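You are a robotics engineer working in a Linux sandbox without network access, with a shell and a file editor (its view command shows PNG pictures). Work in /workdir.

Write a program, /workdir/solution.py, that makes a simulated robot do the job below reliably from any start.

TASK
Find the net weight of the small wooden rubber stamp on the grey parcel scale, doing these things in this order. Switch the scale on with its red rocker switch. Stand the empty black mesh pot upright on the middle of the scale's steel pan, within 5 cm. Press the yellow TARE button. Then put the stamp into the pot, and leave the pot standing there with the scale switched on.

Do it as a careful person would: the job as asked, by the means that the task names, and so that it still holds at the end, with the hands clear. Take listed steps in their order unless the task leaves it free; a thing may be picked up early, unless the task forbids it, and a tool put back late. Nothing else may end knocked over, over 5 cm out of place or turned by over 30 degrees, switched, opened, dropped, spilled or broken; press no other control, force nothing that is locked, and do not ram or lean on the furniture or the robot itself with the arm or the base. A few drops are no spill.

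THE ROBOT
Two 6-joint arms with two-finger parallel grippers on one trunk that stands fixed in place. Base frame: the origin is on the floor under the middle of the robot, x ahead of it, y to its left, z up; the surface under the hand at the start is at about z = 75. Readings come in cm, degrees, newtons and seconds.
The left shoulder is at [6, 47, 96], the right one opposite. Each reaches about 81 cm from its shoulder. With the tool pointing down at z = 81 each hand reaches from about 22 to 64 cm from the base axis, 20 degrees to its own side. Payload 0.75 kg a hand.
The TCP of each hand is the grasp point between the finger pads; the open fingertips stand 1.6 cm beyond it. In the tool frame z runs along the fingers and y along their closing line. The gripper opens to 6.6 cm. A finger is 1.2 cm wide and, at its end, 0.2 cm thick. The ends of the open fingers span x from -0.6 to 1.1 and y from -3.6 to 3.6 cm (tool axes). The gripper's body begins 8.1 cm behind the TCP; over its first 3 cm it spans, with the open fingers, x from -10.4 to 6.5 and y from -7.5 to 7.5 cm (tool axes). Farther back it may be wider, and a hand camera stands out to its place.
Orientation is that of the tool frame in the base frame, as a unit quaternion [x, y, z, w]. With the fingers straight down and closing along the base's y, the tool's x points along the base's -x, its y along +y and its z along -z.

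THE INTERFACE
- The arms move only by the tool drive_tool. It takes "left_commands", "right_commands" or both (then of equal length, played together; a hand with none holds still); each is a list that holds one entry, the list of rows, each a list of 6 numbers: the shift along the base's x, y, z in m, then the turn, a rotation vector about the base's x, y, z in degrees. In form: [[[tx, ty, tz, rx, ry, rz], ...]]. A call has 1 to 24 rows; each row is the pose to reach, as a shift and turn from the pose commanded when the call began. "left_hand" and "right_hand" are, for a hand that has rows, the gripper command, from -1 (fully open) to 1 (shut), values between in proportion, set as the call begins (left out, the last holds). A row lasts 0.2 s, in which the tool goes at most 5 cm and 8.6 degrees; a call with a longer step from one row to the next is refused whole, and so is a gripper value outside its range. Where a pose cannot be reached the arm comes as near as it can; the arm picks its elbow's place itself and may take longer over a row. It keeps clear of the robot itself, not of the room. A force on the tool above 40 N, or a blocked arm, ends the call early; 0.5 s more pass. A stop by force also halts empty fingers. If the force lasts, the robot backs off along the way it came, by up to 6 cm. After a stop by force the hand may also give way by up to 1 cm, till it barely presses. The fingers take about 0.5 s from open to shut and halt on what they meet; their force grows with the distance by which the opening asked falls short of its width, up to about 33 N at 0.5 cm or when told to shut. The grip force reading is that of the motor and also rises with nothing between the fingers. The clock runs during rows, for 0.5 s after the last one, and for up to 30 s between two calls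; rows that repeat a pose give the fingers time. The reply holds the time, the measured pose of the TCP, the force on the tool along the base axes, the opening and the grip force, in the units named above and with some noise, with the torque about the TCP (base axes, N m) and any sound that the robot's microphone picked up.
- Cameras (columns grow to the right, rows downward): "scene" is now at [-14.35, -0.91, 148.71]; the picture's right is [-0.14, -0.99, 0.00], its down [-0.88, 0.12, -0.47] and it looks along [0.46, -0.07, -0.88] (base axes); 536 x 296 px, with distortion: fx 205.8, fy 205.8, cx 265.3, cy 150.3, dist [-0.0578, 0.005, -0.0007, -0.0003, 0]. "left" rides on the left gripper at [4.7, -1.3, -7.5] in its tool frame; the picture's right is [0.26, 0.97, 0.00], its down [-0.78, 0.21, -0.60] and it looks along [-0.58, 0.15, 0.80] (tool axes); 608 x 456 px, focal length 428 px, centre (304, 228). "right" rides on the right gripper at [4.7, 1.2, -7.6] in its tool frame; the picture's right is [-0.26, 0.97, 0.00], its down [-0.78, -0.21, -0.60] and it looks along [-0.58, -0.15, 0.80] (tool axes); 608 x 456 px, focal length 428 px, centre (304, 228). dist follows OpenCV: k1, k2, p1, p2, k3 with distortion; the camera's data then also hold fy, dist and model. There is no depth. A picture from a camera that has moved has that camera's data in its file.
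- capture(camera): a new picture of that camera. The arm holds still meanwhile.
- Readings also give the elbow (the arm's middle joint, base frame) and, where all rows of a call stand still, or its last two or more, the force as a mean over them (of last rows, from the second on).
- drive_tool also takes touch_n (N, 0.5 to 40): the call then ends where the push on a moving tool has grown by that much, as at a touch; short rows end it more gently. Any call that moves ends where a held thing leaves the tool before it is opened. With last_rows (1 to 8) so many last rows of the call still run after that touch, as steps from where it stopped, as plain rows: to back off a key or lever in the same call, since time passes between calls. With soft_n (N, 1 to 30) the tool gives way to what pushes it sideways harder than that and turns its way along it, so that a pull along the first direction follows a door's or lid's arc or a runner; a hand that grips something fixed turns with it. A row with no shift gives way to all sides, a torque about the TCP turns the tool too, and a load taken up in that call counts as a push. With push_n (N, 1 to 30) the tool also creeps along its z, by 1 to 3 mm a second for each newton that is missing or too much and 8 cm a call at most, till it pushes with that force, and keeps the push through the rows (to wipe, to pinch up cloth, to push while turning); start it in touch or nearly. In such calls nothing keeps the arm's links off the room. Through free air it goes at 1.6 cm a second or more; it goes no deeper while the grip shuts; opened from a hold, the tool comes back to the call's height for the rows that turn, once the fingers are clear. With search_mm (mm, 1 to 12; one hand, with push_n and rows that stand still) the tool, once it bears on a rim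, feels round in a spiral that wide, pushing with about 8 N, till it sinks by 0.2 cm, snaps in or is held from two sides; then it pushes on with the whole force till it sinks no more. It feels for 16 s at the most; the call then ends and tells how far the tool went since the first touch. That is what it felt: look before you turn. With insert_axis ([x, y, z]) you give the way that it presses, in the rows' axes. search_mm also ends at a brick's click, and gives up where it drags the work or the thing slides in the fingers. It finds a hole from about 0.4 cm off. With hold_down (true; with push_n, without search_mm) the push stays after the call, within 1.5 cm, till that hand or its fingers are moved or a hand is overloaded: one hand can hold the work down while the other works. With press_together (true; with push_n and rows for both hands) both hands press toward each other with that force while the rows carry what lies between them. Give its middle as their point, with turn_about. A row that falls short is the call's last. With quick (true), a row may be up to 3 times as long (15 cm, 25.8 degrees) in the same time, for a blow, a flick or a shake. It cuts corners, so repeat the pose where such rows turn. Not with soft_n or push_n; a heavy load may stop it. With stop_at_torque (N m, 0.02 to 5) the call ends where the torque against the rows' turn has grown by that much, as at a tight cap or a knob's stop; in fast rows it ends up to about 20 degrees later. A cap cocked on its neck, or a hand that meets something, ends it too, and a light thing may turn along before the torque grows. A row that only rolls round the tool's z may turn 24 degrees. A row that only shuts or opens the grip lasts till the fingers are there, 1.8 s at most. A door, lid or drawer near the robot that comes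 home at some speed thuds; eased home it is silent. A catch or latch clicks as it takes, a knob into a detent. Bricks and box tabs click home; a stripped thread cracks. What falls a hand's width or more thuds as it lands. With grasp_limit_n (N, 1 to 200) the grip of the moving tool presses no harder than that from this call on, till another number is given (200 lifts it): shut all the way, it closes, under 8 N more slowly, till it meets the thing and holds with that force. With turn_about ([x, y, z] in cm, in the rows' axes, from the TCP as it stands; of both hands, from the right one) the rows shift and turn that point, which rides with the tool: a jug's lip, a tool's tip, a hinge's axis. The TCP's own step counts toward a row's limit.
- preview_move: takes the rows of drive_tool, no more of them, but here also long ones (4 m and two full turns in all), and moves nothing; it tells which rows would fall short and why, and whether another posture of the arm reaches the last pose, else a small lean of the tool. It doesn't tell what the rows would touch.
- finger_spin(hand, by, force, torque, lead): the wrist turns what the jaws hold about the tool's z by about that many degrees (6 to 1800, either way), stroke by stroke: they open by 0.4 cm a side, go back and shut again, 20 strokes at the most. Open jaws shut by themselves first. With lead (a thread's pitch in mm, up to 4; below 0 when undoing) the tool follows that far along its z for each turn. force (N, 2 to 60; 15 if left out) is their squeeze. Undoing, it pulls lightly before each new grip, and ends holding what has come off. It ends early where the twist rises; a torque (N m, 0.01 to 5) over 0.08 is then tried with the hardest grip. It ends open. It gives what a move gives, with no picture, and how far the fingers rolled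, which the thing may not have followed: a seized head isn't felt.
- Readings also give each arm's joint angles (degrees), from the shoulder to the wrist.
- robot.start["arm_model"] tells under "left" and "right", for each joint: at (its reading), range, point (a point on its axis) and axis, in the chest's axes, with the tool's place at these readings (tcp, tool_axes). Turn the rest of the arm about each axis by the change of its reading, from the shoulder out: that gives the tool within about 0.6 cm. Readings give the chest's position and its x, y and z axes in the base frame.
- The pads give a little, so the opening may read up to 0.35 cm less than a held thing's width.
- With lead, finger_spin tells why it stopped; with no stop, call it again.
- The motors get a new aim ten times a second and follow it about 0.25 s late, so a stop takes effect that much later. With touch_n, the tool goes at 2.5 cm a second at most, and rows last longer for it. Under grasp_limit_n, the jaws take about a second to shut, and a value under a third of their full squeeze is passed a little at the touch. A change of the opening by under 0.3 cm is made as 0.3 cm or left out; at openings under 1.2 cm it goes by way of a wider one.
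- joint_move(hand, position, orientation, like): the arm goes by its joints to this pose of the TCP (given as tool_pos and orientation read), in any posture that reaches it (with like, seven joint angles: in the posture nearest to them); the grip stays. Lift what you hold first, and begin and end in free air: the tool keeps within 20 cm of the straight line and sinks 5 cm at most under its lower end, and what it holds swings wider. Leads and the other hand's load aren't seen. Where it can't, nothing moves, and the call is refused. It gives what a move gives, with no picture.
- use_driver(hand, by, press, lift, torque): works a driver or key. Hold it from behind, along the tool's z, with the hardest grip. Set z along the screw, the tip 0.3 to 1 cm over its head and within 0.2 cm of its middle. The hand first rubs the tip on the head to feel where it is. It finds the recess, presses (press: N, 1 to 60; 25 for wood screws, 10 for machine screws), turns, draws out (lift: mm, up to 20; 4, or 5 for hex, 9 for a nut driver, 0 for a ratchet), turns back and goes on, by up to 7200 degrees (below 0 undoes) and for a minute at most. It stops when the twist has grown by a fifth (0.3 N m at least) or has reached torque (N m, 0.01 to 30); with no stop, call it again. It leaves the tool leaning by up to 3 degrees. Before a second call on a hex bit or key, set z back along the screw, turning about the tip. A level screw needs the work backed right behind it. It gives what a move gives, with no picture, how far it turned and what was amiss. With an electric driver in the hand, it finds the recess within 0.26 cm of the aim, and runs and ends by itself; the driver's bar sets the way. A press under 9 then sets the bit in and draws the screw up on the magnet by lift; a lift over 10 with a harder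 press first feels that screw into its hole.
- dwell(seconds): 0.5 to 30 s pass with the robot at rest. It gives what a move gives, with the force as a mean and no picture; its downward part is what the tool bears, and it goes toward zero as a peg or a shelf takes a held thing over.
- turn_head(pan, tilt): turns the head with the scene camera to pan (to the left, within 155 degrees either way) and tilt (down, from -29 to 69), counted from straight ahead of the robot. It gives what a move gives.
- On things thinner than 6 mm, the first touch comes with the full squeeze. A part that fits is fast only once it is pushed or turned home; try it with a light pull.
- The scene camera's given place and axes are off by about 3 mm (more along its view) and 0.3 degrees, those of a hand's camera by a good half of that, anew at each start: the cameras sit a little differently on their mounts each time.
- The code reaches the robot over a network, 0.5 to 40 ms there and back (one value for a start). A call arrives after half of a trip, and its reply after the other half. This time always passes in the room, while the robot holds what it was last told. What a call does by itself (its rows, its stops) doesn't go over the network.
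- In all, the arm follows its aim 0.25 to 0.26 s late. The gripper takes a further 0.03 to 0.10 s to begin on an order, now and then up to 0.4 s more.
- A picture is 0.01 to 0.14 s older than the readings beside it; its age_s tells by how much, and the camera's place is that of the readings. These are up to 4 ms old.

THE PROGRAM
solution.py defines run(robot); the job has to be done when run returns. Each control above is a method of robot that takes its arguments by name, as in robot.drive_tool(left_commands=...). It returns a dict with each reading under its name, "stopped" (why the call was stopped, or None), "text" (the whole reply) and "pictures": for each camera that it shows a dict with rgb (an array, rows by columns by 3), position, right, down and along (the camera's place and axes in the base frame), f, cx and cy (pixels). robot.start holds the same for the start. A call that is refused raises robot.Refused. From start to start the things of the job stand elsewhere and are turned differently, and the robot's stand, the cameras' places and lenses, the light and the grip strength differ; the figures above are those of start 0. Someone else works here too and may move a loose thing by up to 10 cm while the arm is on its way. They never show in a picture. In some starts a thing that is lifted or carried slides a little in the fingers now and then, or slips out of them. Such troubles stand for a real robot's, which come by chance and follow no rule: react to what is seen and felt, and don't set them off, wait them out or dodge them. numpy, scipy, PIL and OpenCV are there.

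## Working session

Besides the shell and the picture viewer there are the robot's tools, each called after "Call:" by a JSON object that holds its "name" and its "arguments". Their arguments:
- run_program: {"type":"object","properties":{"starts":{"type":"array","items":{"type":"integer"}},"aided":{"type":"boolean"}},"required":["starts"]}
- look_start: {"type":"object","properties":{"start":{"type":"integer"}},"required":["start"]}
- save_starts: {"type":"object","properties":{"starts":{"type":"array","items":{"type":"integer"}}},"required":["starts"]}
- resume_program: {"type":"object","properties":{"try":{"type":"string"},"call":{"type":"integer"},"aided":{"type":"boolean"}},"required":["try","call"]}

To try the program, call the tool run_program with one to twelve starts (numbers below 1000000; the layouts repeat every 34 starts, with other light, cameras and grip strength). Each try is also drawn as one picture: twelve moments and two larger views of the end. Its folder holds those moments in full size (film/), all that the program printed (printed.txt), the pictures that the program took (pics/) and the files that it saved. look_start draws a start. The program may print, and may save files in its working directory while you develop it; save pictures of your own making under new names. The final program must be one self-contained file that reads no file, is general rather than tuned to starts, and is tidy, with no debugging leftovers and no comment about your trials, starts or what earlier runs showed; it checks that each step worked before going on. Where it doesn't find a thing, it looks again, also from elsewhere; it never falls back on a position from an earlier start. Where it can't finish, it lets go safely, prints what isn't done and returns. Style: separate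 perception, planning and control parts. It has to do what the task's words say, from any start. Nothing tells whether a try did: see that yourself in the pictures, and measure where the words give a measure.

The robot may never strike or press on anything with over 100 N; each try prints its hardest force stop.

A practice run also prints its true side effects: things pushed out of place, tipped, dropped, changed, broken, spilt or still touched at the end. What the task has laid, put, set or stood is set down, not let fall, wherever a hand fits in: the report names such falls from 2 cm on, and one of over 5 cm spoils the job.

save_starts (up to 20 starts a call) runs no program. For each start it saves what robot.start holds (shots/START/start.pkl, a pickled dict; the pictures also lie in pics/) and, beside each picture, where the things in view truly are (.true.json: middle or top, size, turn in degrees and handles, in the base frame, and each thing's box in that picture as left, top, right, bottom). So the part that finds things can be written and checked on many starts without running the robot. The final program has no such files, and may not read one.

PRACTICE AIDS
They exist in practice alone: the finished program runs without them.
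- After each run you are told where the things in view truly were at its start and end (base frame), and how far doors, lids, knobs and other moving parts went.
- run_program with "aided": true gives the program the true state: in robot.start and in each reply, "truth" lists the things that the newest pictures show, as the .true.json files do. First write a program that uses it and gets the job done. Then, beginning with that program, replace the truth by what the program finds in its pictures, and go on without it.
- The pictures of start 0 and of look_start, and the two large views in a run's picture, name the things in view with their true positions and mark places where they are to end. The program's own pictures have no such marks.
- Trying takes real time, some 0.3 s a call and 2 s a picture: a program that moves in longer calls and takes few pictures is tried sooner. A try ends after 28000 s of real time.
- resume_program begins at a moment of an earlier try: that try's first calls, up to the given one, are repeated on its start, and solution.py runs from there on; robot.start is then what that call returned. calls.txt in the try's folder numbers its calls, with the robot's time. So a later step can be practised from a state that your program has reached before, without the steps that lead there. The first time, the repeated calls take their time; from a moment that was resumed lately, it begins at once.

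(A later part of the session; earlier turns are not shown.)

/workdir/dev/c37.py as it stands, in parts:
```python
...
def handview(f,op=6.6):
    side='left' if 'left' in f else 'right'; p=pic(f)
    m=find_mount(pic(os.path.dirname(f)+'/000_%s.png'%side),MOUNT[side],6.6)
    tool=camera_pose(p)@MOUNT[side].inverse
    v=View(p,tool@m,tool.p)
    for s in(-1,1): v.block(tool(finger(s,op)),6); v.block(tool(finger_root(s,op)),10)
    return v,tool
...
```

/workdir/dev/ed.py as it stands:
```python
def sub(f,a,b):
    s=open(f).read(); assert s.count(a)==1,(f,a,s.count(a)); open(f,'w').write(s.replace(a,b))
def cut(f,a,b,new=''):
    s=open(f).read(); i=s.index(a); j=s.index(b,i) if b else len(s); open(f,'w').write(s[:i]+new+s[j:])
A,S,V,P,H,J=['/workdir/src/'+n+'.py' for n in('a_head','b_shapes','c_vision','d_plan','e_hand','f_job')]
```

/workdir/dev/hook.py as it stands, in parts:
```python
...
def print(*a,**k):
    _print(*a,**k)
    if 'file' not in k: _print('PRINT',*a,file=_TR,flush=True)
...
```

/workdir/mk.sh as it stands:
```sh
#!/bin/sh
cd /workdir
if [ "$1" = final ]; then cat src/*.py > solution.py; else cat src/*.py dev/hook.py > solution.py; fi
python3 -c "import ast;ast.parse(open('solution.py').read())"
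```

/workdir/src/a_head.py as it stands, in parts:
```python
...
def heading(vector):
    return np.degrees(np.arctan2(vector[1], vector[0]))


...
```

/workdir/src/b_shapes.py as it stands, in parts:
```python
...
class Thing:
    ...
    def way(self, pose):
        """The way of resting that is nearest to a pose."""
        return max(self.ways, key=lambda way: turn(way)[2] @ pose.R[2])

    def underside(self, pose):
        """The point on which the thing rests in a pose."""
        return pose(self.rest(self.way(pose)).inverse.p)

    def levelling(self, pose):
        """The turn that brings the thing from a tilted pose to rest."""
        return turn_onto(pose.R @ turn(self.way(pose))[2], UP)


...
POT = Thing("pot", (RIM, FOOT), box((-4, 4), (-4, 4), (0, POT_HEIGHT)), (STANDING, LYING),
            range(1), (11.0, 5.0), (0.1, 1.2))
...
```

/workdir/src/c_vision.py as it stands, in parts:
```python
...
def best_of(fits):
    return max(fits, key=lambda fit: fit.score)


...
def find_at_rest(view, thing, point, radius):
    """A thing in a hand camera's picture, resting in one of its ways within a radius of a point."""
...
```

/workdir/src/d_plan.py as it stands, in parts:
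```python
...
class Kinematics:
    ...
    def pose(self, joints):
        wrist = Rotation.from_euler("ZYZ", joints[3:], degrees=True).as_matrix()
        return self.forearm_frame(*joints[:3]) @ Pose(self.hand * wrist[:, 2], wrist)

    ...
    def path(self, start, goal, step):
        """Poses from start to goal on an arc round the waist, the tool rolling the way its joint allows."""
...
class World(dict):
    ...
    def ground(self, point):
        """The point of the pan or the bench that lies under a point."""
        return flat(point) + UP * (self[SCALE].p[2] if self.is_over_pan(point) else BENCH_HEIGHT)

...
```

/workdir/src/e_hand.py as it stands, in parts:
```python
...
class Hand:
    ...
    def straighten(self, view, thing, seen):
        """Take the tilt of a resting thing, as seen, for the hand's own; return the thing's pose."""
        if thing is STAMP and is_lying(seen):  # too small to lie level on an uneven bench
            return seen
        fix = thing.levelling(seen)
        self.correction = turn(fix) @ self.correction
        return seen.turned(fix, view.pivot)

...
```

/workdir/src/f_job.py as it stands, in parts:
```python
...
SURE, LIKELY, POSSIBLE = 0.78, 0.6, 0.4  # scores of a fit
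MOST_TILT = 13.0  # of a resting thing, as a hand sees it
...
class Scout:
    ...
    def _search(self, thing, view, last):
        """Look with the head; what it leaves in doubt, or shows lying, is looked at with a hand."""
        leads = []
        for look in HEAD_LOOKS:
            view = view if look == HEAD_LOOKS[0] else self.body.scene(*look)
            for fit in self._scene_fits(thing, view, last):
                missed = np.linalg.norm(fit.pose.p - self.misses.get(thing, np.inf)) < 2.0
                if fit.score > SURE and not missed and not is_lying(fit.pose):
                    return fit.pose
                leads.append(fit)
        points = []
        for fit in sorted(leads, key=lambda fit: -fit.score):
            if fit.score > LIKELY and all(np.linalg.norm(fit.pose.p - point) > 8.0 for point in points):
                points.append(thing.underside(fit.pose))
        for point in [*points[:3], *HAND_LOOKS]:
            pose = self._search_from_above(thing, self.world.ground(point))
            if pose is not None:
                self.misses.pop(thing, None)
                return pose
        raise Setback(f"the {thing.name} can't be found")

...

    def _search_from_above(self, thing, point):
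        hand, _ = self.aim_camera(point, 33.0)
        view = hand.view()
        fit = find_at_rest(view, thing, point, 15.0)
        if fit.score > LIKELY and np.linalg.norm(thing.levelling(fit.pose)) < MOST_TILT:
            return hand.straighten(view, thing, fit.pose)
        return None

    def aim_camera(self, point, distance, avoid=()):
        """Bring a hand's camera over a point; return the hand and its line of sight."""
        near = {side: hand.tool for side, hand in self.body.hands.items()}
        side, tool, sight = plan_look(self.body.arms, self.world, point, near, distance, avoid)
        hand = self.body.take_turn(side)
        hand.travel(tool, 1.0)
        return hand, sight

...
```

```bash
cd /workdir && grep -v '^ #' runs/060_start343/trace.txt | cut -c1-190 | head -150; grep -n 'force\|Force' runs/060_start343/trace.txt | cut -c1-300
```

```text
   scene pot 0.77 [ 48.05 -29.86  75.  ] lying
   scene pot 0.68 [ 46.82 -29.49  75.  ] lying
   scene pot 0.67 [ 49.33 -30.47  75.  ] lying
   scene pot 0.76 [ 49.06 -30.39  75.  ] lying
   scene pot 0.64 [ 47.38 -29.72  75.  ] lying
   scene pot 0.62 [33.65 19.48 75.  ] lying
   scene pot 0.60 [35.95 19.45 75.  ] lying
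   scene pot 0.57 [ 69.61 -48.63  75.  ] 
   scene pot 0.82 [ 47.7 -29.8  75. ] lying
   scene pot 0.81 [ 48.98 -30.34  75.  ] lying
   scene pot 0.58 [ 44.84 -29.82  75.  ] lying
SETBACK the pot can't be found
PRINT Setback: the pot can't be found.
   scene pot 0.75 [ 47.81 -29.75  75.  ] lying
   scene pot 0.72 [ 49.11 -30.4   75.  ] lying
   scene pot 0.61 [ 46.46 -29.39  75.  ] lying
   scene pot 0.77 [ 47.96 -29.86  75.  ] lying
   scene pot 0.76 [ 49.3  -30.49  74.99] lying
   scene pot 0.60 [ 46.55 -29.21  75.  ] lying
   scene pot 0.55 [36.37 19.51 75.  ] lying
   scene pot 0.84 [ 48.45 -30.13  75.  ] lying
   scene pot 0.74 [ 46.88 -29.4   75.  ] lying
   scene pot 0.57 [ 44.84 -29.82  75.  ] lying
   -> p [ 45.68 -35.13  80.56] correction [3.49 3.16 0.  ] tilt 23 q [ -13.   12.   99.    8.   44. -156.]
LOCATED scale [36.15 -4.81 74.93] lean 0 yaw 89 true None None None
LOCATED pot [ 47.49 -30.58  76.56] lean 90 yaw 158 true None None None
fit001_display find_close #66 score 0.99 pan 0.99/0.31 rocker 1.00/1.00 tare 0.98/1.00 display 1.00/0.34 p [33.53 -6.45 81.74] lean 3.7 
   -> p [33.63 -5.79 80.65] correction [ 3.65 -0.51  0.  ] tilt 11 q [-41.  50.  49.  -0.  68. 160.]
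fit002_display find_close #68 score 0.97 pan 0.90/0.23 rocker 0.98/1.00 tare 0.96/1.00 display 1.00/0.15 p [34.02 -5.9  80.78] lean 0.3 
   -> p [34.04 -5.92 80.75] correction [ 3.47 -0.81  0.01] tilt 13 q [-41.  51.  58.  -4.  56. 162.]
PUSH False
fit003_display find_close #96 score 0.96 pan 0.63/0.30 rocker 0.00/0.00 tare 1.00/0.28 display 1.00/1.00 p [33.01 -5.59 80.97] lean 0.6 
   -> p [33.11 -5.54 80.82] correction [ 3.75 -1.32  0.02] tilt 39 q [-49.  54.  50.  -7.  36. 166.]
LCD '0' shown 1.00
   scene pot 0.57 [ 69.89 -49.2   75.  ] 
   scene pot 0.75 [ 48.05 -29.86  75.  ] lying
   scene pot 0.70 [ 49.31 -30.47  75.  ] lying
   scene pot 0.62 [ 46.73 -29.38  75.  ] lying
   scene pot 0.72 [ 49.09 -30.39  75.  ] lying
   scene pot 0.56 [ 47.24 -29.8   75.  ] lying
   scene pot 0.57 [ 69.62 -48.97  75.  ] 
   scene pot 0.83 [ 47.72 -29.79  75.  ] lying
   scene pot 0.77 [ 49.83 -30.69  75.  ] lying
   scene pot 0.58 [ 45.07 -29.86  75.  ] lying
SETBACK the pot can't be found
PRINT Setback: the pot can't be found.
   scene pot 0.78 [ 48.13 -29.95  75.  ] lying
   scene pot 0.66 [ 46.71 -29.3   75.  ] lying
   scene pot 0.55 [33.22 26.6  75.  ] lying
   scene pot 0.75 [ 47.92 -29.89  75.  ] lying
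   scene pot 0.69 [ 49.79 -30.72  75.  ] lying
   scene pot 0.61 [33.14 19.5  75.  ] lying
   scene pot 0.57 [35.57 19.49 75.  ] lying
   scene pot 0.56 [ 46.23 -29.12  75.  ] lying
   scene pot 0.78 [ 49.74 -30.72  75.  ] lying
   scene pot 0.78 [ 47.25 -29.51  75.  ] lying
   -> p [ 46.89 -35.36  80.15] correction [ 2.53 -0.65  0.  ] tilt 26 q [ -13.   12.   99.    7.   45. -156.]
LOCATED scale [36.11 -4.82 74.94] lean 0 yaw 89 true None None None
LOCATED pot [ 48.69 -30.8   76.15] lean 90 yaw 158 true None None None
   scene stamp 1.00 [37.67 25.7  75.  ] 
LOCATED stamp [37.67 25.7  75.  ] lean 0 yaw 142 true None None None
STAND_UP pot right cost 1149.0 {'tilt': 60, 'wall': -1}
fit004_foot find_close #162 score 0.57 rim 0.74/1.00 foot 0.34/1.00 p [ 46.8  -34.91  79.72] lean 90.7 
   -> p [ 45.97 -34.38  79.78] correction [1.98 3.08 0.  ] tilt 12 q [ 20.  31.  74.  -9.  83. -47.]
fit005_foot find_close #165 score 0.58 rim 0.78/1.00 foot 0.30/1.00 p [ 46.27 -34.37  79.48] lean 90.3 
   -> p [ 46.25 -34.31  79.49] correction [2.37 3.19 0.01] tilt 4 q [ 20.  30.  88.  -7.  63. -45.]
   scene pot 0.98 [ 48.17 -34.31  75.  ] lying
   scene pot 0.70 [ 49.05 -33.48  74.99] lying
   scene pot 0.60 [ 42.93 -26.6   75.  ] lying
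   scene pot 0.94 [ 48.12 -34.24  75.01] lying
   scene pot 0.67 [ 49.18 -33.43  74.99] lying
   scene pot 0.62 [35.58 19.54 75.  ] lying
   scene pot 0.62 [ 42.99 -26.57  75.  ] lying
   scene pot 0.57 [ 69.62 -49.5   75.  ] 
   scene pot 0.94 [ 48.18 -34.32  75.  ] lying
   scene pot 0.67 [ 47.21 -34.4   75.01] lying
   scene pot 0.59 [ 42.83 -26.67  75.  ] lying
   -> p [ 46.81 -29.34  79.66] correction [ 1.2  -2.41  0.  ] tilt 9 q [16. 22. 82.  1. 88. -1.]
LOCATED scale [36.14 -4.8  74.93] lean 0 yaw 89 true None None None
LOCATED pot [ 49.39 -33.51  75.66] lean 90 yaw 32 true None None None
STAND_UP pot right cost 0.5 {'tilt': 60, 'wall': 1}
fit006_foot find_close #193 score 0.59 rim 0.75/0.73 foot 0.37/1.00 p [ 46.17 -30.32  78.36] lean 86.3 
   -> p [ 45.67 -29.76  79.24] correction [ 4.04  0.14 -0.09] tilt 28 q [  -3.   45.   62.   18.   90. -127.]
fit007_foot find_close #198 score 0.66 rim 0.65/0.88 foot 0.68/1.00 p [ 45.42 -30.1   78.98] lean 89.3 
   -> p [ 45.41 -30.03  79.16] correction [ 4.79  0.2  -0.09] tilt 40 q [  -7.   52.   66.   26.   88. -135.]
fit008_foot find_close #202 score 0.78 rim 0.94/0.60 foot 0.55/0.79 p [ 45.02 -30.12  78.79] lean 91.5 
   -> p [ 45.09 -30.13  78.65] correction [ 4.74 -2.63  0.03] tilt 59 q [ -10.   63.   64.   39.   96. -141.]
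fit009_foot find_held #210 score 0.86 rim 0.97/0.29 foot 0.70/0.39 p [ 45.38 -30.35  86.84] lean 88.9 
   HELD [-4.11 -3.92  8.03] moved [ 0.42 -0.04  0.21] turned [0.47 1.   5.35]
fit010_foot find_held #214 score 0.84 rim 0.99/0.30 foot 0.62/0.54 p [34.21 -3.04 83.68] lean 9.5 
   HELD [-2.75 -4.16  9.2 ] moved [ 1.36 -0.24  1.17] turned [ 0.83  8.92 -1.77]
fit011_foot find_held #216 score 0.83 rim 1.00/0.30 foot 0.58/0.55 p [33.16 -4.72 82.14] lean 1.4 
   HELD [-2.62 -4.05  9.25] moved [0.13 0.1  0.05] turned [-0.38  1.11 -0.94]
   scene pot 0.90 [33.14 -6.31 80.76] 
LOCATED scale [36.13 -4.81 74.95] lean 0 yaw 89 true None None None
LOCATED pot [33.14 -6.31 80.76] lean 0 yaw -0 true None None None
fit012_display find_close #233 score 0.99 pan 0.90/0.28 rocker 1.00/0.37 tare 1.00/1.00 display 1.00/1.00 p [33.17 -6.35 81.77] lean 3.8 
   -> p [33.53 -5.82 80.73] correction [ 3.19 -2.15  0.  ] tilt 24 q [-46.  53.  48.   0.  55. 160.]
fit013_display find_close #237 score 0.96 pan 0.75/0.19 rocker 0.00/0.02 tare 1.00/1.00 display 1.00/0.86 p [33.72 -5.86 80.7 ] lean 0.3 
   -> p [33.69 -5.85 80.77] correction [ 3.24 -1.86 -0.01] tilt 25 q [-45.  56.  53.  -6.  46. 164.]
PUSH True
fit014_display find_close #254 score 0.94 pan 0.72/0.31 rocker 0.00/0.00 tare 0.92/0.28 display 1.00/1.00 p [33.24 -5.63 80.83] lean 0.4 
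   -> p [33.22 -5.57 80.85] correction [ 3.59 -1.77 -0.02] tilt 38 q [-48.  54.  49.  -8.  37. 167.]
LCD '0' shown 1.00
   scene pot 0.86 [33.16 -6.33 80.76] 
LOCATED scale [36.13 -4.82 74.95] lean 0 yaw 89 true None None None
LOCATED pot [33.16 -6.33 80.76] lean 0 yaw -0 true None None None
   scene stamp 1.00 [37.64 25.69 75.  ] 
LOCATED stamp [37.64 25.69 75.  ] lean 0 yaw 141 true None None None
fit015_knob find_close #261 score 0.88 block 1.00/1.00 knob 0.76/1.00 p [36.83 24.86 75.08] lean 3.8 
   -> p [37.52 25.84 75.08] correction [ 3.11 -2.19  0.  ] tilt 27 q [-45.  11. 108.  26.  48. 112.]
fit016_knob find_close #263 score 0.86 block 0.72/1.00 knob 1.00/1.00 p [37.78 26.01 74.44] lean 2.3 
   -> p [37.32 25.91 74.41] correction [ 2.58  0.06 -0.05] tilt 22 q [-42.  18. 115.  27.  34. 108.]
fit017_knob find_close #267 score 0.77 block 0.74/1.00 knob 0.81/1.00 p [37.4  26.23 74.7 ] lean 0.9 
   -> p [37.48 26.17 74.7 ] correction [ 2.02 -0.69 -0.03] tilt 25 q [-44.  26. 118.  43.  26.  91.]
fit018_knob find_held #271 score 0.75 block 0.98/0.63 knob 0.52/0.69 p [37.56 25.99 83.44] lean 0.5 
   HELD [-2.3   0.15  6.49] moved [-0.05  0.01 -0.13] turned [-0.02 -0.51  0.35]
fit019_knob find_held #275 score 0.73 block 0.82/0.60 knob 0.65/0.69 p [31.42 -2.87 92.65] lean 0.4 
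   HELD [-2.34  0.15  6.52] moved [-0.04  0.    0.03] turned [-0.31  0.03  0.36]
fit020_foot find_close #276 score 0.95 rim 1.00/0.44 foot 0.87/0.55 p [32.33 -6.4  80.98] lean 1.7 
   -> p [32.74 -6.06 80.94] correction [ 3.06 -1.98 -0.02] tilt 25 q [-65.  34.  63.   7.  59. 159.]
fit021_knob find_held #279 score 0.68 block 0.82/0.60 knob 0.54/0.69 p [32.86 -6.11 91.76] lean 0.1 
   HELD [-2.33  0.15  6.51] moved [ 0.01  0.   -0.02] turned [-0.02 -0.04 -0.06]
fit022_foot find_close #280 score 1.00 rim 1.00/0.59 foot 1.00/0.25 p [32.61 -6.21 81.01] lean 0.3 
   -> p [32.68 -6.26 81.01] correction [ 2.87 -2.21 -0.01] tilt 25 q [-65.  42.  51.   6.  62. 158.]
fit023_knob find_held #282 score 0.67 block 0.80/0.60 knob 0.55/0.68 p [32.76 -6.36 91.71] lean 0.3 
   HELD [-2.31  0.16  6.5 ] moved [ 0.02  0.   -0.  ] turned [-0.16  0.12 -0.13]
fit024_foot find_close #283 score 1.00 rim 1.00/0.56 foot 1.00/0.26 p [32.69 -6.3  81.  ] lean 0.1 
   -> p [32.69 -6.27 81.  ] correction [ 2.96 -2.22 -0.01] tilt 24 q [-65.  43.  50.   6.  62. 159.]
fit025_foot find_close #285 score 1.00 rim 1.00/0.66 foot 1.00/0.31 p [32.81 -6.21 80.92] lean 0.2 
   -> p [32.77 -6.24 80.92] correction [ 2.84 -2.1  -0.01] tilt 24 q [-65.  44.  55.   6.  57. 158.]
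fit026_knob find_held #286 score 0.73 block 0.86/0.56 knob 0.61/0.64 p [32.52 -6.22 88.87] lean 1.1 
   HELD [-2.28  0.11  6.32] moved [ 0.02 -0.05 -0.18] turned [-0.15 -0.64  0.4 ]
LOWERING gap 0.1 lean 11 tilt 24->14 z 88.70
fit027_foot find_close #299 score 0.76 rim 0.87/1.00 foot 0.59/1.00 p [32.27 -6.04 81.4 ] lean 0.6 
   -> p [32.48 -6.03 81.38] correction [ 2.86 -2.69  0.  ] tilt 33 q [-60.  35.  60.  -6.  51. 164.]
WOOD 0.36672725328771516
fit028_display find_close #303 score 0.94 pan 0.73/0.31 rocker 0.00/0.00 tare 0.93/0.33 display 1.00/1.00 p [33.37 -5.72 80.68] lean 0.9 
   -> p [33.24 -5.61 80.85] correction [ 3.46 -2.   -0.03] tilt 37 q [-48.  55.  48.  -8.  39. 167.]
LCD '35' shown 1.00
   scene pot 0.94 [32.6  -6.04 80.76] 
LOCATED scale [36.12 -4.82 74.94] lean 0 yaw 89 true None None None
LOCATED pot [32.6  -6.04 80.76] lean 0 yaw -0 true None None None
PRINT The stamp's net weight is 35 g.
cpu 332
86: #89 t=359.4 l n=3 d=[-0.09  0.03 -0.25]  -> [49.48, 9.06, 81.6] F [-0.2, 1.2, 1.2] op 0.0 0.0 e58 stopped in row 3 (left hand): the force on the tool passed its limit at 40 N (the readings are from after the stop); the commanded pose is now the measured one stops so far: 1, the hardest at 40 N s
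```

View /workdir/runs/060_start343/film.png

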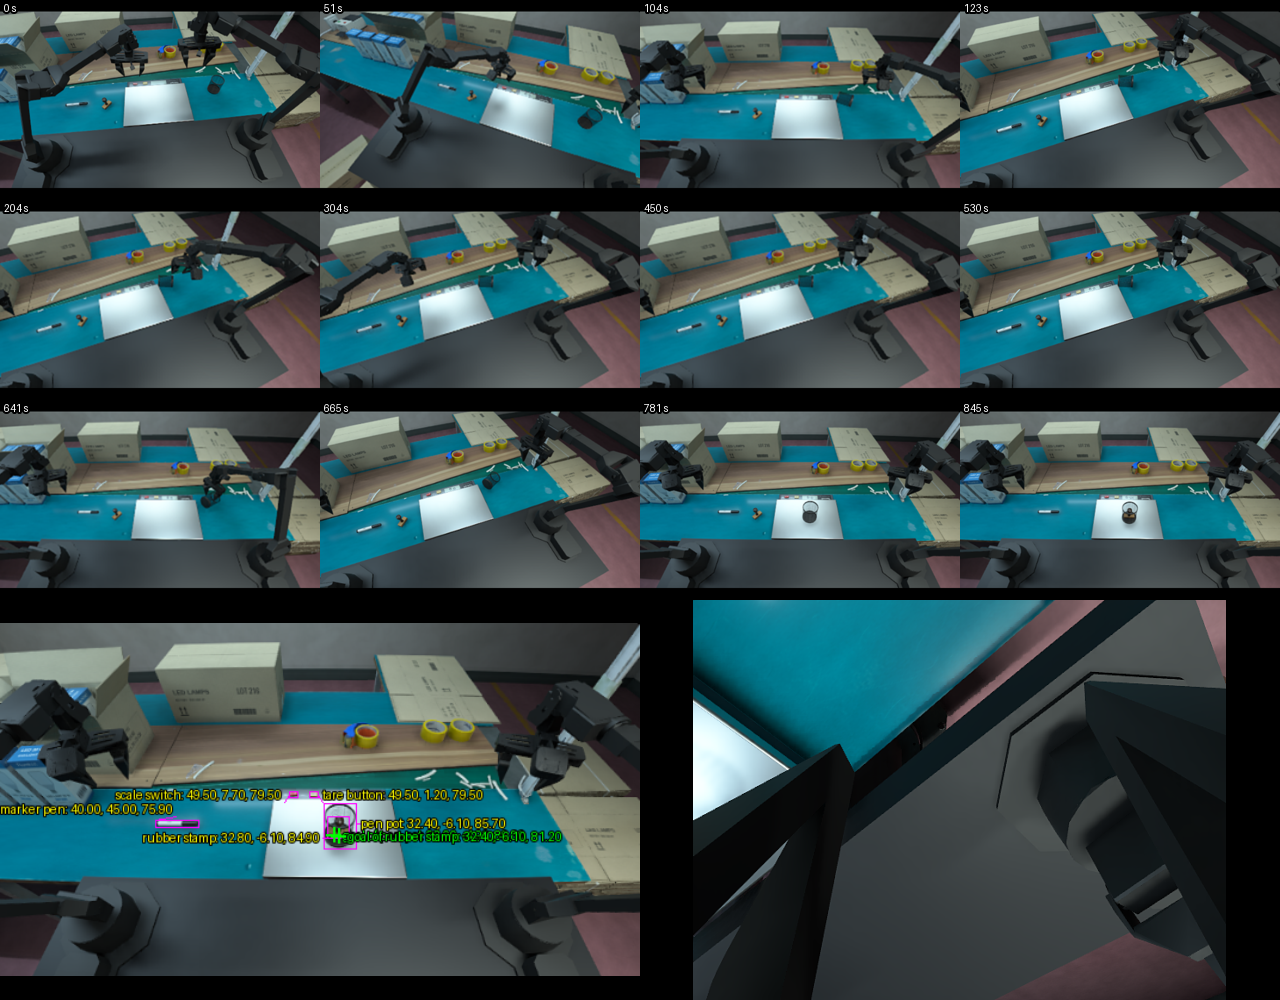

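```bash
cd /workdir && cat dev/c37.py | head -40; cat dev/c54.py; ls runs/060_start343/pics | grep png | head -60 | tr '\n' ' '
```

```text
from lib import *
import json
from PIL import Image
def pic(f):
    j=json.load(open(f[:-4]+'.json')); j=dict(j); j['rgb']=np.array(Image.open(f).convert('RGB'))
    return j
MOUNT={'right':Pose(np.array([4.7,1.2,-7.6]),Rot.from_matrix(np.array([[-0.26,0.97,0],[-0.78,-0.21,-0.6],[-0.58,-0.15,0.8]]).T).as_matrix()),
       'left':Pose(np.array([4.7,-1.3,-7.5]),Rot.from_matrix(np.array([[0.26,0.97,0],[-0.78,0.21,-0.6],[-0.58,0.15,0.8]]).T).as_matrix())}
def handview(f,op=6.6):
    side='left' if 'left' in f else 'right'; p=pic(f)
    m=find_mount(pic(os.path.dirname(f)+'/000_%s.png'%side),MOUNT[side],6.6)
    tool=camera_pose(p)@MOUNT[side].inverse
    v=View(p,tool@m,tool.p)
    for s in(-1,1): v.block(tool(finger(s,op)),6); v.block(tool(finger_root(s,op)),10)
    return v,tool
if __name__=='__main__':
    ims=[]
    for n,pt in(('015_right',(57,-31.5,75)),('059_right',(57,-31.5,75)),('067_right',(50,-25,75)),('110_right',(57,-31.5,75))):
        v,tool=handview('/workdir/runs/043_start245/pics/%s.png'%n); pt=np.array(pt,float)
        for lying in(False,True):
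            f=find_anywhere(v,POT.shape,POT.postures(pt,lying),15.); g=polished(v,POT.shape,f)
            print(n,lying,'%.2f %.2f'%(f.score,g.score),g.pose.p,'lev %.1f'%np.linalg.norm(POT.levelling(g.pose)),{k:round(float(x),2) for k,x in g.support.items()})
            ims.append(draw(v,POT.shape,g.pose))
        f=find_close(v,POT.shape,Pose(np.array([57.2,-31.2,75.]),np.eye(3)),3.5); print('   close %.2f'%f.score,f.pose.p,'%.1f'%f.pose.lean,{k:round(float(x),2) for k,x in f.support.items()})
        ims.append(draw(v,POT.shape,f.pose))
    save(ims,'m0.png',3,.6)
from c37 import *
pt=np.array([48.3,-30.4,75.]); ims=[]
def show(n,t,g): print(n,t,'%.2f'%g.score,POT.underside(g.pose),'lev %.1f'%np.linalg.norm(POT.levelling(g.pose)),'lean %.0f hd %.0f'%(g.pose.lean,heading(g.pose.R[:,2])),{k:round(float(x),2) for k,x in g.support.items()})
for a,bs in(('084',['088']),('100',['104']),('128',['132','136']),('148',['152'])):
    v,tool=handview('/workdir/keep/343/%s_right.png'%a)
    f=find_at_rest(v,POT,pt,15.); show(a,'rest',f); ims.append(draw(v,POT.shape,f.pose))
    for b in bs:
        v,tool=handview('/workdir/keep/343/%s_right.png'%b)
        f=find_close(v,POT.shape,f.pose,3.5); show(b,'  close',f); ims.append(draw(v,POT.shape,f.pose))
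        g=polished(v,POT.shape,f); show(b,'  polished',g)
save([i[0:380,170:500] for i in ims],'m0.png',5,.8)
077_left.png 078_right.png 079_scene.png 080_scene.png 083_scene.png 086_scene.png 089_right.png 093_left.png 097_right.png 101_left.png 104_left.png 108_right.png 112_left.png 116_right.png 120_left.png 122_left.png 126_right.png 130_left.png 133_scene.png 135_scene.png 137_scene.png 139_right.png 142_right.png 145_left.png 148_left.png 151_right.png 157_left.png 159_left.png 189_left.png 193_scene.png 195_scene.png 197_scene.png 199_right.png 201_right.png 205_left.png 207_left.png 210_right.png 214_left.png 217_right.png 220_left.png 223_left.png 226_right.png 229_left.png 233_scene.png 235_scene.png 237_scene.png 239_right.png 242_left.png 246_right.png 249_left.png 251_left.png 255_right.png 258_scene.png 261_right.png 264_right.png 284_scene.png 286_scene.png 288_scene.png 290_right.png 293_right.png 
```

```bash
cd /workdir && mkdir -p keep/343b && cp runs/060_start343/pics/{077,078,089,093,097,101,104,108,112,116,120,122,126,130,139,142,145,148,151,199,201,239,242,246,249,251,255}_* keep/343b/ && cp keep/343b/077_left.png keep/343b/000_left.png && cp keep/343b/077_left.json keep/343b/000_left.json && cp keep/343b/078_right.png keep/343b/000_right.png && cp keep/343b/078_right.json keep/343b/000_right.json && cat > dev/c56.py <<'E'
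from c37 import *
import glob
from multiprocessing import Pool
def one(f):
    v,tool=handview(f)
    c=v.camera; d=c.R[:,2]
    # point looked at: use the free part of the picture
    ray=c.R@np.array([0,-0.2,1.]); pt=c.p+ray*(75-c.p[2])/ray[2]
    g=find_at_rest(v,POT,pt,15.)
    return f[-13:],pt,'%.2f'%g.score,POT.underside(g.pose),'lev %.1f'%np.linalg.norm(POT.levelling(g.pose)),'lean %.0f hd %.0f'%(g.pose.lean,heading(g.pose.R[:,2]))
fs=[f for f in sorted(glob.glob('/workdir/keep/343b/*.png')) if int(os.path.basename(f)[:3])>80]
with Pool(4) as p:
    for r in p.map(one,fs): print(*r)
E
cd dev && python3 c56.py
```

```text
089_right.png [ 50.2  -28.09  75.  ] 0.62 [ 49.07 -30.77  75.17] lev 1.7 lean 91 hd 68
/093_left.png [34.87 17.08 75.  ] 0.23 [21.96 16.7  74.72] lev 3.2 lean 3 hd -159
097_right.png [ 51.85 -23.35  75.  ] 0.36 [ 52.27 -16.51  76.88] lev 1.0 lean 91 hd 2
/101_left.png [52.46 23.57 75.  ] 0.26 [39.84 18.51 76.31] lev 2.6 lean 93 hd 89
/104_left.png [51.46 -2.56 75.  ] 0.38 [51.73 -4.04 74.92] lev 1.9 lean 88 hd 4
108_right.png [ 52.59 -47.62  75.  ] 0.73 [ 48.6  -32.06  75.24] lev 4.8 lean 92 hd 68
/112_left.png [52.27 47.4  75.  ] 0.14 [46.61 43.59 75.88] lev 3.0 lean 90 hd 6
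116_right.png [ 34.63 -22.76  75.  ] 0.10 [ 25.88 -19.73  72.48] lev 2.3 lean 89 hd 91
/120_left.png [34.42 23.38 75.  ] 0.29 [20.42 15.66 72.93] lev 1.6 lean 2 hd 93
/122_left.png [32.94 -5.21 75.  ] 0.08 [18.23 -8.32 72.8 ] lev 1.8 lean 89 hd 11
126_right.png [ 36.49 -47.6   75.  ] 0.57 [ 44.17 -39.25  74.43] lev 3.2 lean 3 hd 107
/130_left.png [35.61 47.45 75.  ] 0.22 [26.66 38.33 74.78] lev 4.7 lean 95 hd 3
139_right.png [ 51.05 -28.4   75.  ] 0.62 [ 49.01 -30.83  75.28] lev 4.0 lean 94 hd 68
142_right.png [ 52.28 -23.18  75.  ] 0.40 [ 49.31 -29.82  75.95] lev 2.4 lean 2 hd -46
/145_left.png [52.28 23.47 75.  ] 0.21 [37.96 17.61 74.2 ] lev 5.0 lean 86 hd -84
/148_left.png [52.03 -2.55 75.  ] 0.43 [51.47  2.68 74.32] lev 3.5 lean 87 hd 4
151_right.png [ 53.21 -47.57  75.  ] 0.58 [ 48.7  -31.95  74.62] lev 6.6 lean 89 hd 69
199_right.png [ 49.77 -28.25  75.  ] 0.60 [ 49.03 -30.48  74.43] lev 1.5 lean 90 hd 69
201_right.png [ 52.59 -22.88  75.  ] 0.43 [ 49.31 -29.88  76.18] lev 2.3 lean 2 hd -91
239_right.png [ 52.81 -28.94  75.  ] 0.59 [ 48.84 -30.68  74.91] lev 3.8 lean 91 hd 69
/242_left.png [34.57 16.92 75.  ] 0.22 [21.33 16.59 74.19] lev 3.0 lean 3 hd 138
246_right.png [ 52.32 -23.37  75.  ] 0.44 [ 49.12 -30.25  76.56] lev 2.5 lean 2 hd -48
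/249_left.png [52.21 23.46 75.  ] 0.29 [40.09 18.65 76.42] lev 3.1 lean 92 hd 89
/251_left.png [51.46 -2.71 75.  ] 0.41 [51.82 -1.81 74.73] lev 4.7 lean 86 hd 4
255_right.png [ 52.85 -47.38  75.  ] 0.62 [ 48.77 -32.    75.13] lev 6.1 lean 92 hd 68
```

```bash
cd /workdir && python3 - <<'E'
import sys; sys.path.insert(0,'dev')
from ed import *
sub(J,"pose = self._search_from_above(thing, self.world.ground(point))","pose = self._search_from_above(thing, self.world.ground(point), leads)")
cut(J,"    def _search_from_above(","    def aim_camera",'''    def _search_from_above(self, thing, point, leads):
        """A thing's pose from a hand's look at a point, or None. What the head has seen may back a poor fit."""
        hand, _ = self.aim_camera(point, 33.0)
        view = hand.view()
        fit = find_at_rest(view, thing, point, 15.0)
        backing = best_of([fit] + [lead for lead in leads if thing.rests_alike(lead.pose, fit.pose)])
        if (fit.score + backing.score) / 2 > LIKELY and np.linalg.norm(thing.levelling(fit.pose)) < MOST_TILT:
            return hand.straighten(view, thing, fit.pose)
        return None

''')
sub(S,'''    def levelling(self, pose):''','''    def rests_alike(self, a, b):
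        """Whether two poses have the thing resting in the same way at about the same place."""
        return self.way(a) == self.way(b) and np.linalg.norm(self.underside(a) - self.underside(b)) < 3.0

    def levelling(self, pose):''')
E
./mk.sh; cat src/d_plan.py
```

```text
# ---------------------------------------------------------------------------------------------
# Planning
# ---------------------------------------------------------------------------------------------

BENCH_HEIGHT = 75.0
# Shares of the arm's length from shoulder to wrist. The straighter the arm, the more force its friction reads as.
EASY_STRETCH, FULL_STRETCH = 0.91, 0.951
TRAVEL_HEIGHT = 22.0  # of the empty tool over the bench
CARRY_HEIGHT = 2.5  # of a carried thing's foot over the pan
MOST_SHIFT = 2.3  # of the pot's spot from the middle of the pan, for the sake of reach
MOST_SLANT = 57.0  # of the fingers that set a thing down; beyond it the gripper's body comes too near the ground
CAMERA, CAMERA_PITCH = np.array([4.7, 0.0, -7.5]), 36.0  # a hand camera in the tool frame
KNOB_GRIP = np.array([0.3, 0.0, 0.9])  # the knob's widest place in the tool frame
GRIPPER_BODY = np.vstack([box(np.linspace(-10.4, 6.5, 6), np.linspace(-7.5, 7.5, 5), (-8.1, -11.1)),
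                          box((-4, 0, 4), (-4, 0, 4), (-5.5, -15.0, -20.0))])
BASE_PLATE = box((-40, 18), (-70, 70), (0, 83.2))  # the robot's own, on which its arms stand
NO_ROOM = 1000.0  # the cost of a pose in which the gripper would touch something


class Kinematics:
    """An arm of waist, shoulder, elbow and a three-axis wrist, measured from the robot's own model."""

    def __init__(self, model, chest):
        points = chest(model["point"])
        self.shoulder = points[1]
        self.upper_arm = np.linalg.norm(points[3] - points[1])
        self.forearm = np.linalg.norm(points[5] - points[3])
        self.hand = np.linalg.norm(chest(model["tcp"]) - points[5])

    def forearm_frame(self, waist, shoulder, elbow):
        """The wrist's place, with z along the forearm and y along the elbow's axis."""
        upper, lower = (turn(UP * waist) @ turn((0, pitch, 0)) for pitch in (shoulder, shoulder + elbow))
        return Pose(self.shoulder + self.upper_arm * upper[:, 2] + self.forearm * lower[:, 2], lower)

    def pose(self, joints):
        wrist = Rotation.from_euler("ZYZ", joints[3:], degrees=True).as_matrix()
        return self.forearm_frame(*joints[:3]) @ Pose(self.hand * wrist[:, 2], wrist)

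    def stretch(self, pose):
        """The share of the arm's length that a tool pose asks for."""
        return np.linalg.norm(pose((0, 0, -self.hand)) - self.shoulder) / (self.upper_arm + self.forearm)

    def joints(self, pose):
        """The joint angles for a tool pose, elbow up. A roll of 0 has the camera toward the shoulder."""
        span = pose((0, 0, -self.hand)) - self.shoulder
        a, b, c = self.upper_arm, self.forearm, np.linalg.norm(span)
        elbow = np.degrees(np.arccos(np.clip((c * c - a * a - b * b) / (2 * a * b), -1, 1)))
        lift = np.degrees(np.arccos(np.clip((a * a + c * c - b * b) / (2 * a * c), -1, 1)))
        arm = heading(span), angle_between(span, UP) - lift, elbow
        w = self.forearm_frame(*arm).R.T @ pose.R
        return np.array([*arm, heading(w[:, 2]), angle_between(w[:, 2], UP), heading((-w[2, 0], w[2, 1]))])

    def bearing(self, point):
        return heading(point - self.shoulder)

    def strain(self, pose):
        """0 for a pose well within the joints' ranges, and growing as it nears and passes their ends."""
        _, shoulder, elbow, twist, pitch, roll = self.joints(pose)
        stretch = self.stretch(pose)
        excess = (8 * (stretch - EASY_STRETCH), 30 * (stretch - FULL_STRETCH), shoulder - 78, elbow - 150,
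                  abs(twist) - 100, 14 - pitch, (30 - pitch) / 100, pitch - 118, abs(roll) - 164)
        return float(np.maximum(excess, 0).sum())

    def leaned_into_reach(self, pose, pivot):
        """The pose, leaned about a pivot by as little as brings the wrist within reach."""
        for _ in range(6):
            angle = np.clip(100 * (self.stretch(pose) - FULL_STRETCH), 0.0, 5.0)
            pose = pose.turned(turn(UP * self.bearing(pose.p)) @ (0, -angle, 0), pivot)
        return pose

    def raised(self, pose, height, stretch=FULL_STRETCH):
        """The pose at that height or above, drawn in toward the shoulder till it needs that stretch at most."""
        pose = pose.shifted(UP * max(height - pose.p[2], 0.0))
        inward = unit(flat(self.shoulder - pose.p))
        for _ in range(80):
            if self.stretch(pose) <= stretch:
                break
            pose = pose.shifted(0.25 * inward)
        return pose

    def path(self, start, goal, step):
        """Poses from start to goal on an arc round the waist, the tool rolling the way its joint allows."""
        def coordinates(pose):
            bearing = self.bearing(pose.p)
            local = Pose(self.shoulder, turn(UP * bearing)).inverse @ pose
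            lean = turn_onto(-UP, local.R[:, 2])
            level = (turn(lean) @ tool_axes(0, 0, 0)).T @ local.R
            roll = self.joints(pose)[5]
            return np.array([bearing, *local.p, *lean, roll + wrapped(heading(level[:, 0]) - roll)])

        def pose_at(c):
            return Pose(self.shoulder, turn(UP * c[0])) @ Pose(c[1:4], turn(c[4:7]) @ tool_axes(0, 0, c[7]))

        a, b = coordinates(start), coordinates(goal)
        turning = abs(b[0] - a[0]) + np.linalg.norm((b - a)[4:])
        count = int(max(1, np.ceil(np.linalg.norm(goal.p - start.p) / step), np.ceil(turning / min(7.5, 5 * step))))
        return [start] + [pose_at(a + (b - a) * (k + 1) / count) for k in range(count)]


def tool_axes(bearing, tilt, roll):
    """Fingers down, leaning toward a bearing. The camera is under the fingers at roll 0, over them at 180."""
    return turn(UP * bearing) @ turn((0, 180 - tilt, 0)) @ turn(UP * roll)


def gap_to_box(points, corners):
    outside = np.maximum(corners.min(0) - points, points - corners.max(0))
    return (np.linalg.norm(np.maximum(outside, 0), axis=1) + np.minimum(outside.max(1), 0)).min()


class World(dict):
    """The poses of the things, as far as they are known."""

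    def _gap(self, points, ignore):
        gaps = [gap_to_box(pose.inverse(points), thing.bounds) for thing, pose in self.items() if thing is not ignore]
        return min([gap_to_box(points, BASE_PLATE), *gaps])

    def crowding(self, tool, ignore=None):
        """By how much the gripper's body lacks a safe distance from the bench, the things and the base plate."""
        points = tool(GRIPPER_BODY)
        return max(0.0, 2.5 - min(points[:, 2].min() - BENCH_HEIGHT - 2.0, self._gap(points, ignore)))

    def has_room(self, tool, opening, ignore):
        """Whether the gripper and its fingers just stay clear of the bench, the things and the base plate."""
        body = tool(np.vstack([GRIPPER_BODY, finger_root(-1, opening), finger_root(1, opening)]))
        clearance = min(body[:, 2].min() - BENCH_HEIGHT, self._gap(body, ignore))
        return clearance > 1.0 and self._gap(tool(finger_edges(opening)), ignore) > 0.6

    def is_over_pan(self, point):
        return SCALE in self and (abs(self[SCALE].inverse(point)) <= PAN.corners.max(0) + 99 * UP).all()

    def ground(self, point):
        """The point of the pan or the bench that lies under a point."""
        return flat(point) + UP * (self[SCALE].p[2] if self.is_over_pan(point) else BENCH_HEIGHT)

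    def bears(self, thing, pose):
        """Whether a thing in a pose rests on the pan or the bench."""
        point = thing.underside(pose)
        in_scale = gap_to_box(self[SCALE].inverse([point + 1.2 * UP]), SCALE.bounds) < 0
        return np.linalg.norm(self.ground(point) - point) < 1.0 and not in_scale

    @property
    def pot_offset(self):
        """How far the pot stands from the middle of the pan."""
        return np.linalg.norm(self[POT].p - self[SCALE].p) + 99 * (self[POT].lean > 10) if POT in self else np.inf


@dataclass
class Load:
    """A thing in a hand."""
    thing: Thing
    held: Pose  # in the tool frame
    home: np.ndarray  # a free place to set it down on
    way: tuple  # in which it is to rest there


def cheapest(options):
    return min(options, key=lambda option: option[0])[1:]


def view_cost(axes):
    """A price for how far the hand camera's line of sight past the fingertips is from the vertical."""
    return (angle_between(axes @ (-0.45, 0.0, 0.89), -UP) / 25) ** 2


def fingertip(axes):
    """The point of the shut fingertips to press with, in the tool frame: toward the edge that is lower."""
    return FINGERTIP + (0.25 * np.clip(-axes[2, 0] / 0.15, -1, 1), 0.0, 0.0)


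def pressing_pose(point, axes):
    return Pose(point - axes @ fingertip(axes), axes)


def plan_press(arms, world, point):
    """The arm and the tool's axes for looking at a point of the panel and pressing it."""
    def options():
        for side, arm in arms.items():
            for tilt, roll in product(range(5, 50, 4), range(-160, 161, 20)):
                axes = tool_axes(arm.bearing(point), tilt, roll)
                contact = pressing_pose(point, axes)
                look = contact.shifted(UP * SCALE.looks[0])
                across = abs(axes[:, 0] @ world[SCALE].R[:, 0])
                cost = (tilt / 20) ** 2 + view_cost(axes) + 0.5 * across + 3 * (arm.strain(contact) + arm.strain(look))
                yield cost + 5 * (world.crowding(contact) + world.crowding(look)), side, axes
    return cheapest(options())


def plan_look(arms, world, point, near, distance, avoid=()):
    """An arm and a tool pose that show a point between the open fingers, from no line of sight in avoid."""
    clear_of_pot = POT in world and np.linalg.norm(flat(point - world[POT].p)) > POT_RADIUS

    def options():
        for side, arm in arms.items():
            for tilt, roll in product(range(-10, 50, 6), range(-160, 161, 20)):
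                axes = tool_axes(arm.bearing(point), tilt, roll)
                sight = axes @ unit(np.array([-0.45, 0.0, 0.89]))
                tool = Pose(point - (distance - 9.0) * sight, axes)
                cost = view_cost(axes) + 3 * arm.strain(tool) + 5 * world.crowding(tool)
                cost += np.linalg.norm(arm.joints(tool) - arm.joints(near[side])) / 160
                cost += np.linalg.norm(tool.p - near[side].p) / 25
                if clear_of_pot:
                    line = np.linspace(point, tool(CAMERA), 15)
                    fingers = tool(box((0,), (-5, 0, 5), (1.6, -3.0)))
                    gap = gap_to_box(world[POT].inverse(np.vstack([line, fingers])), POT.bounds)
                    cost += 3 * max(0.0, 3.0 - gap)
                yield cost + sum(4 * (angle_between(sight, line) < 14) for line in avoid), side, tool, sight
    return cheapest(options())


def plan_spot(arms, scale, pot_side, stamp_side):
    """Where to stand the pot: the middle of the pan, or a little nearer where the arms' reach is short."""
    def options():
        ticks = np.linspace(-MOST_SHIFT, MOST_SHIFT, 21)
        for shift in box(ticks, ticks, (0,)):
            if np.linalg.norm(shift) <= MOST_SHIFT:
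                spot = scale.p + shift
                far = [np.linalg.norm(flat(spot - arms[side].shoulder)) for side in (stamp_side, pot_side)]
                yield max(far[0] - 58, 0) ** 2 + 0.4 * max(far[1] - 62, 0) ** 2 + 1.2 * shift @ shift, spot
    return cheapest(options())[0]


def wall_grip(pot, axes, wall):
    """The tool's pose with the pot's wall between the fingers; wall is the sign of tool y toward that wall."""
    outward = wall * unit(flat(axes[:, 1]))
    depth = 1.5 - angle_between(axes[:, 2], -pot.R[:, 2]) / 40  # slanting fingers bear on less of the curved wall
    return Pose(pot((0, 0, POT_HEIGHT - depth)) + (POT_RADIUS - 0.1) * outward, axes)


def knob_grip(stamp, axes):
    return Pose(stamp((0, 0, KNOB_HEIGHT)) - axes @ KNOB_GRIP, axes)


def plan_transfer(arm, world, thing, grips, above):
    """A grip that suits both where a thing stands and the place above its goal.

    Each of the grips is a function of the thing's pose and the tool's axes; the result is one of the pose."""
    stands = world[thing]

    def cost_at(pose, grip, tilt, swing, heights):
        tool = grip(pose, tool_axes(arm.bearing(pose.p) + swing, tilt, 180))
        strain = sum(arm.strain(tool.shifted(UP * height)) for height in heights)
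        return 3 * strain + 5 * world.crowding(tool, thing) + abs(swing) / 200

    def options():
        for grip, tilt, sign in product(grips, range(12, 37 if thing is STAMP else 31, 3), (-1, 1)):
            swings = [sign * swing for swing in range(12, 130, 6)]
            pick, swing = min((cost_at(stands, grip, tilt, s, (0, thing.looks[0])), s) for s in swings)
            place = min(cost_at(Pose(above, np.eye(3)), grip, tilt, s, (0,)) for s in swings[:8])
            axes = tool_axes(arm.bearing(stands.p) + swing, tilt, 180)
            yield pick + place + (tilt / 22) ** 2, partial(grip, axes=axes)
    return cheapest(options())[0]


def lying_grip(pose, thing, tilt, wall=0, swing=0):
    """The tool's pose at a lying thing's knob or mouth, the fingers leaning toward its foot."""
    axes = tool_axes(heading(-pose.R[:, 2]) + swing, tilt, 0)
    return knob_grip(pose, axes) if thing is STAMP else wall_grip(pose, axes, wall)


def block_grip(stamp, end, tilt, swing):
    """The tool's pose at one end of a lying stamp's block."""
    axes = tool_axes(heading(-stamp.R[:, 2]) + swing, tilt, 0)
    return Pose(stamp((1.9 * end, 0, 0.95)) - axes @ KNOB_GRIP, axes)


def back_grip(pot, roll):
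    """The open fingertips astride a lying pot, which is too wide for them to lift."""
    return Pose(pot((0, 0, 4.4)) + 3.9 * UP, tool_axes(heading(-pot.R[:, 2]), 0, roll))


def hover(thing, pose, contact, height):
    """The tool's pose for a look from a height over its contact; drawn back and tipped to see all of a lying thing."""
    tool = contact.shifted(UP * height)
    if not is_lying(pose):
        return tool
    tool = tool.shifted(5.0 * unit(flat(tool.R[:, 0])))
    x, _, z = tool.inverse(pose(thing.middle)) - CAMERA
    return tool.turned(max(0.0, heading((z, x)) + CAMERA_PITCH) * tool.R[:, 1])


def grip_cost(arm, world, thing, pose, grip):
    """The cost of looking at a lying thing with open fingers and coming down on it with narrowed ones."""
    stops = [(hover(thing, pose, grip(pose), height), FULL_OPENING) for height in thing.looks]
    cost = 0.0
    for tool, opening in stops + [(grip(pose), NARROW_OPENING)]:
        cost += min(3 * arm.strain(tool), 100.0) + world.crowding(tool, thing) / 3
        cost += NO_ROOM * (not world.has_room(tool, opening, thing))
    return cost


def plan_righting(arm, world, thing, pose):
    """The cost and the best of the grips on a lying thing that slant enough for it to be stood up."""
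    def options():
        for tilt, wall in [(35, 0)] if thing is STAMP else [(60, -1), (60, 1)]:
            grip = partial(lying_grip, thing=thing, tilt=tilt, wall=wall)
            yield grip_cost(arm, world, thing, pose, grip), grip
    return min(options(), key=lambda option: option[0])


def awkwardness(arm, world, thing, pose):
    """The cost of standing a thing up that comes to lie about like this."""
    return sum(plan_righting(arm, world, thing, pose.turned(miss * UP, pose(thing.middle)))[0] for miss in (-12, 12))


def plan_relaying(arm, world):
    """The cost and the best of the grips from above with which to lay the stamp down another way."""
    free_ends = (-1,) if STAMP.way(world[STAMP]) == PROPPED else (-1, 1)

    def options():
        for tilt in range(-30, 31, 10):
            grips = [(abs(swing), partial(lying_grip, thing=STAMP, tilt=tilt, swing=swing))
                     for swing in range(-30, 31, 15)]
            grips += [(60, partial(block_grip, end=end, tilt=tilt, swing=swing))
                      for end, swing in product(free_ends, (-90, 90))]
            for skew, grip in grips:
                yield grip_cost(arm, world, STAMP, world[STAMP], grip) + (abs(tilt) + skew) / 30, grip
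    return min(options(), key=lambda option: option[0])


def plan_dragging(arm, world):
    """A grip on the lying pot's back, a shift away from the scale, and a turn after which it can be stood up."""
    pot, scale = world[POT], world[SCALE]
    middle = pot(POT.middle)
    away = flat(middle - scale(np.clip(scale.inverse(middle), SCALE.bounds.min(0), SCALE.bounds.max(0))))
    shift = unit(away) * max(0.0, 10.0 - np.linalg.norm(away))

    def options():
        for angle in range(-150, 151, 10):
            after = pot.turned(angle * UP, middle).shifted(shift)
            cost = awkwardness(arm, world, POT, after) + abs(angle) / 150
            for grip in (partial(back_grip, roll=roll) for roll in (0, 180)):
                rolls = arm.joints(grip(pot))[5] - np.array([0, angle])
                yield cost + max(0.0, abs(rolls).max() - 150), grip, shift, angle
    return cheapest(options())


def landing(load):
    """A load as it meets the ground: at rest, or tipped on its foot's edge where the fingers would slant too much."""
    rest = load.thing.rest(load.way)
    slant = turn_onto((rest @ load.held.inverse).R[:, 2], -UP)
    tip = max(0.0, np.linalg.norm(slant) - MOST_SLANT)
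    return rest.turned(tip * unit(slant)).shifted(UP * load.thing.bounds[:, 0].max() * np.sin(np.radians(tip)))


def plan_hold(arm, world, load, point, now):
    """The tool's pose that has its load over a point as it is to land there, turned as suits the arm."""
    rest, last_roll = landing(load), arm.joints(now)[5]
    turning_price = 1 / 20 if np.linalg.norm(now(load.held.p) - point) < 5.0 else 1 / 400

    def options():
        for yaw in range(0, 360, 4):
            pose = Pose(point, turn(UP * yaw)) @ rest
            tool = pose @ load.held.inverse
            roll = arm.joints(tool)[5]
            cost = 3 * arm.strain(tool) + 5 * world.crowding(tool, load.thing) + abs(abs(roll) - 155) / 50
            cost += turning_price * abs(roll - last_roll) + max(0.0, abs(roll - last_roll) - 170) / 4
            yield cost + (2 * awkwardness(arm, world, load.thing, pose) if is_lying(pose) else 0), tool
    return cheapest(options())[0]


def room_in_pot(pot, points):
    """The least distance from the pot's wall of those points that are under its rim."""
    local = pot.inverse(points)
    under = local[local[:, 2] < POT_HEIGHT + 0.1]
    return POT_INSIDE - np.linalg.norm(under[:, :2], axis=1).max(initial=0.0)


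def plan_lowering(arm, pot, entry, held, opening):
    """The tool's lowest pose with the stamp in the pot and room for the fingers to open.

    Leaning the stamp puts the slanting fingers nearer to the middle of the pot's mouth."""
    edges = finger_edges(opening + 0.3)
    block = held(box((-3, 3), (-1.4, 1.4), (0.0, 2.0)))
    forward = unit(flat(entry.R[:, 0]))

    def options():
        for lean, shift, gap in product(range(-8, 15, 2), np.arange(-0.4, 0.61, 0.1), np.arange(0.0, 3.1, 0.1)):
            tool = entry.turned(lean * np.cross(UP, forward))
            corners = tool(block)
            tool = tool.shifted(flat(pot.p - corners.mean(0)) + shift * forward
                                + UP * (pot.p[2] + POT_FLOOR + gap - corners[:, 2].min()))
            fall = tool(block).mean(0)[2] - 1.0 - pot.p[2] - POT_FLOOR
            lack = max(0, -room_in_pot(pot, tool(edges))) + max(0, 0.25 - room_in_pot(pot, tool(block)))
            yield fall + abs(lean) / 40 + 8 * lack + 200 * max(0, arm.stretch(tool) - FULL_STRETCH), tool, gap
    return cheapest(options())
```

Call:
{"name": "resume_program", "arguments": {"try": "059_start343", "call": 58}}

```text
start 343: the program ran to its end; ended at 507 s after 233 calls; force stops 0; side effects: none; picture: runs/061_start343/film.png
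truly, at the start (base frame, cm): scale switch middle [49.5, 7.7, 79.5], turned to -8.0 degrees (shut -8.0, open 8.0); pen pot middle [43.3, -43.9, 79.9], turned 84.0 degrees; scale platter top [33.0, -4.9, 80.8], turned 89.0 degrees; tare button middle [49.5, 1.2, 79.5], slid to -0.0 (shut 0.0, open 0.3); rubber stamp middle [37.6, 25.7, 78.7], turned 141.0 degrees; pen pot top [43.3, -43.9, 75.4], turned 84.0 degrees; parcel scale middle [36.0, -4.9, 77.9], turned 89.0 degrees; sleeve snippet middle [55.8, 23.6, 75.1], turned -90.0 degrees
truly, at the end (base frame, cm): scale switch middle [49.5, 7.7, 79.5], turned to 8.0 degrees (shut -8.0, open 8.0); pen pot middle [31.5, -6.2, 85.7], turned 97.0 degrees; scale platter top [33.0, -4.9, 80.8], turned 89.0 degrees; tare button middle [49.5, 1.2, 79.5], slid to -0.0 (shut 0.0, open 0.3); rubber stamp middle [31.7, -6.0, 84.9], turned 86.0 degrees; marker pen middle [40.0, 45.0, 75.9], turned -90.0 degrees
truly, parts that move: scale switch turns from -8 (shut) to 8 (open) degrees: -8 at the start, -8 to 8 on the way, 8 at the end; tare button slides from 0 (shut) to 3 (open) mm: -0 at the start, -0 to 2.2 on the way, -0 at the end; tape hub turns from 0 (shut) to 360 (open) degrees: 0 at the start, 0 to 0 on the way, 0 at the end; pressure roller turns from 0 (shut) to 360 (open) degrees: 0 at the start, 0 to 0 on the way, 0 at the end; tape brake turns from 0 (shut) to 7 (open) degrees: -0 at the start, -0 to -0 on the way, -0 at the end
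The stamp's net weight is 35 g.
```

```bash
cd /workdir && ./mk.sh final && cp solution.py dev/final_v5.py && awk 'length>120' solution.py | wc -l && (python3 -m pyflakes solution.py 2>&1 | head -3); grep -n "open(\|truth\|pickle" solution.py
```

```text
0
python3.13: No module named pyflakes
```

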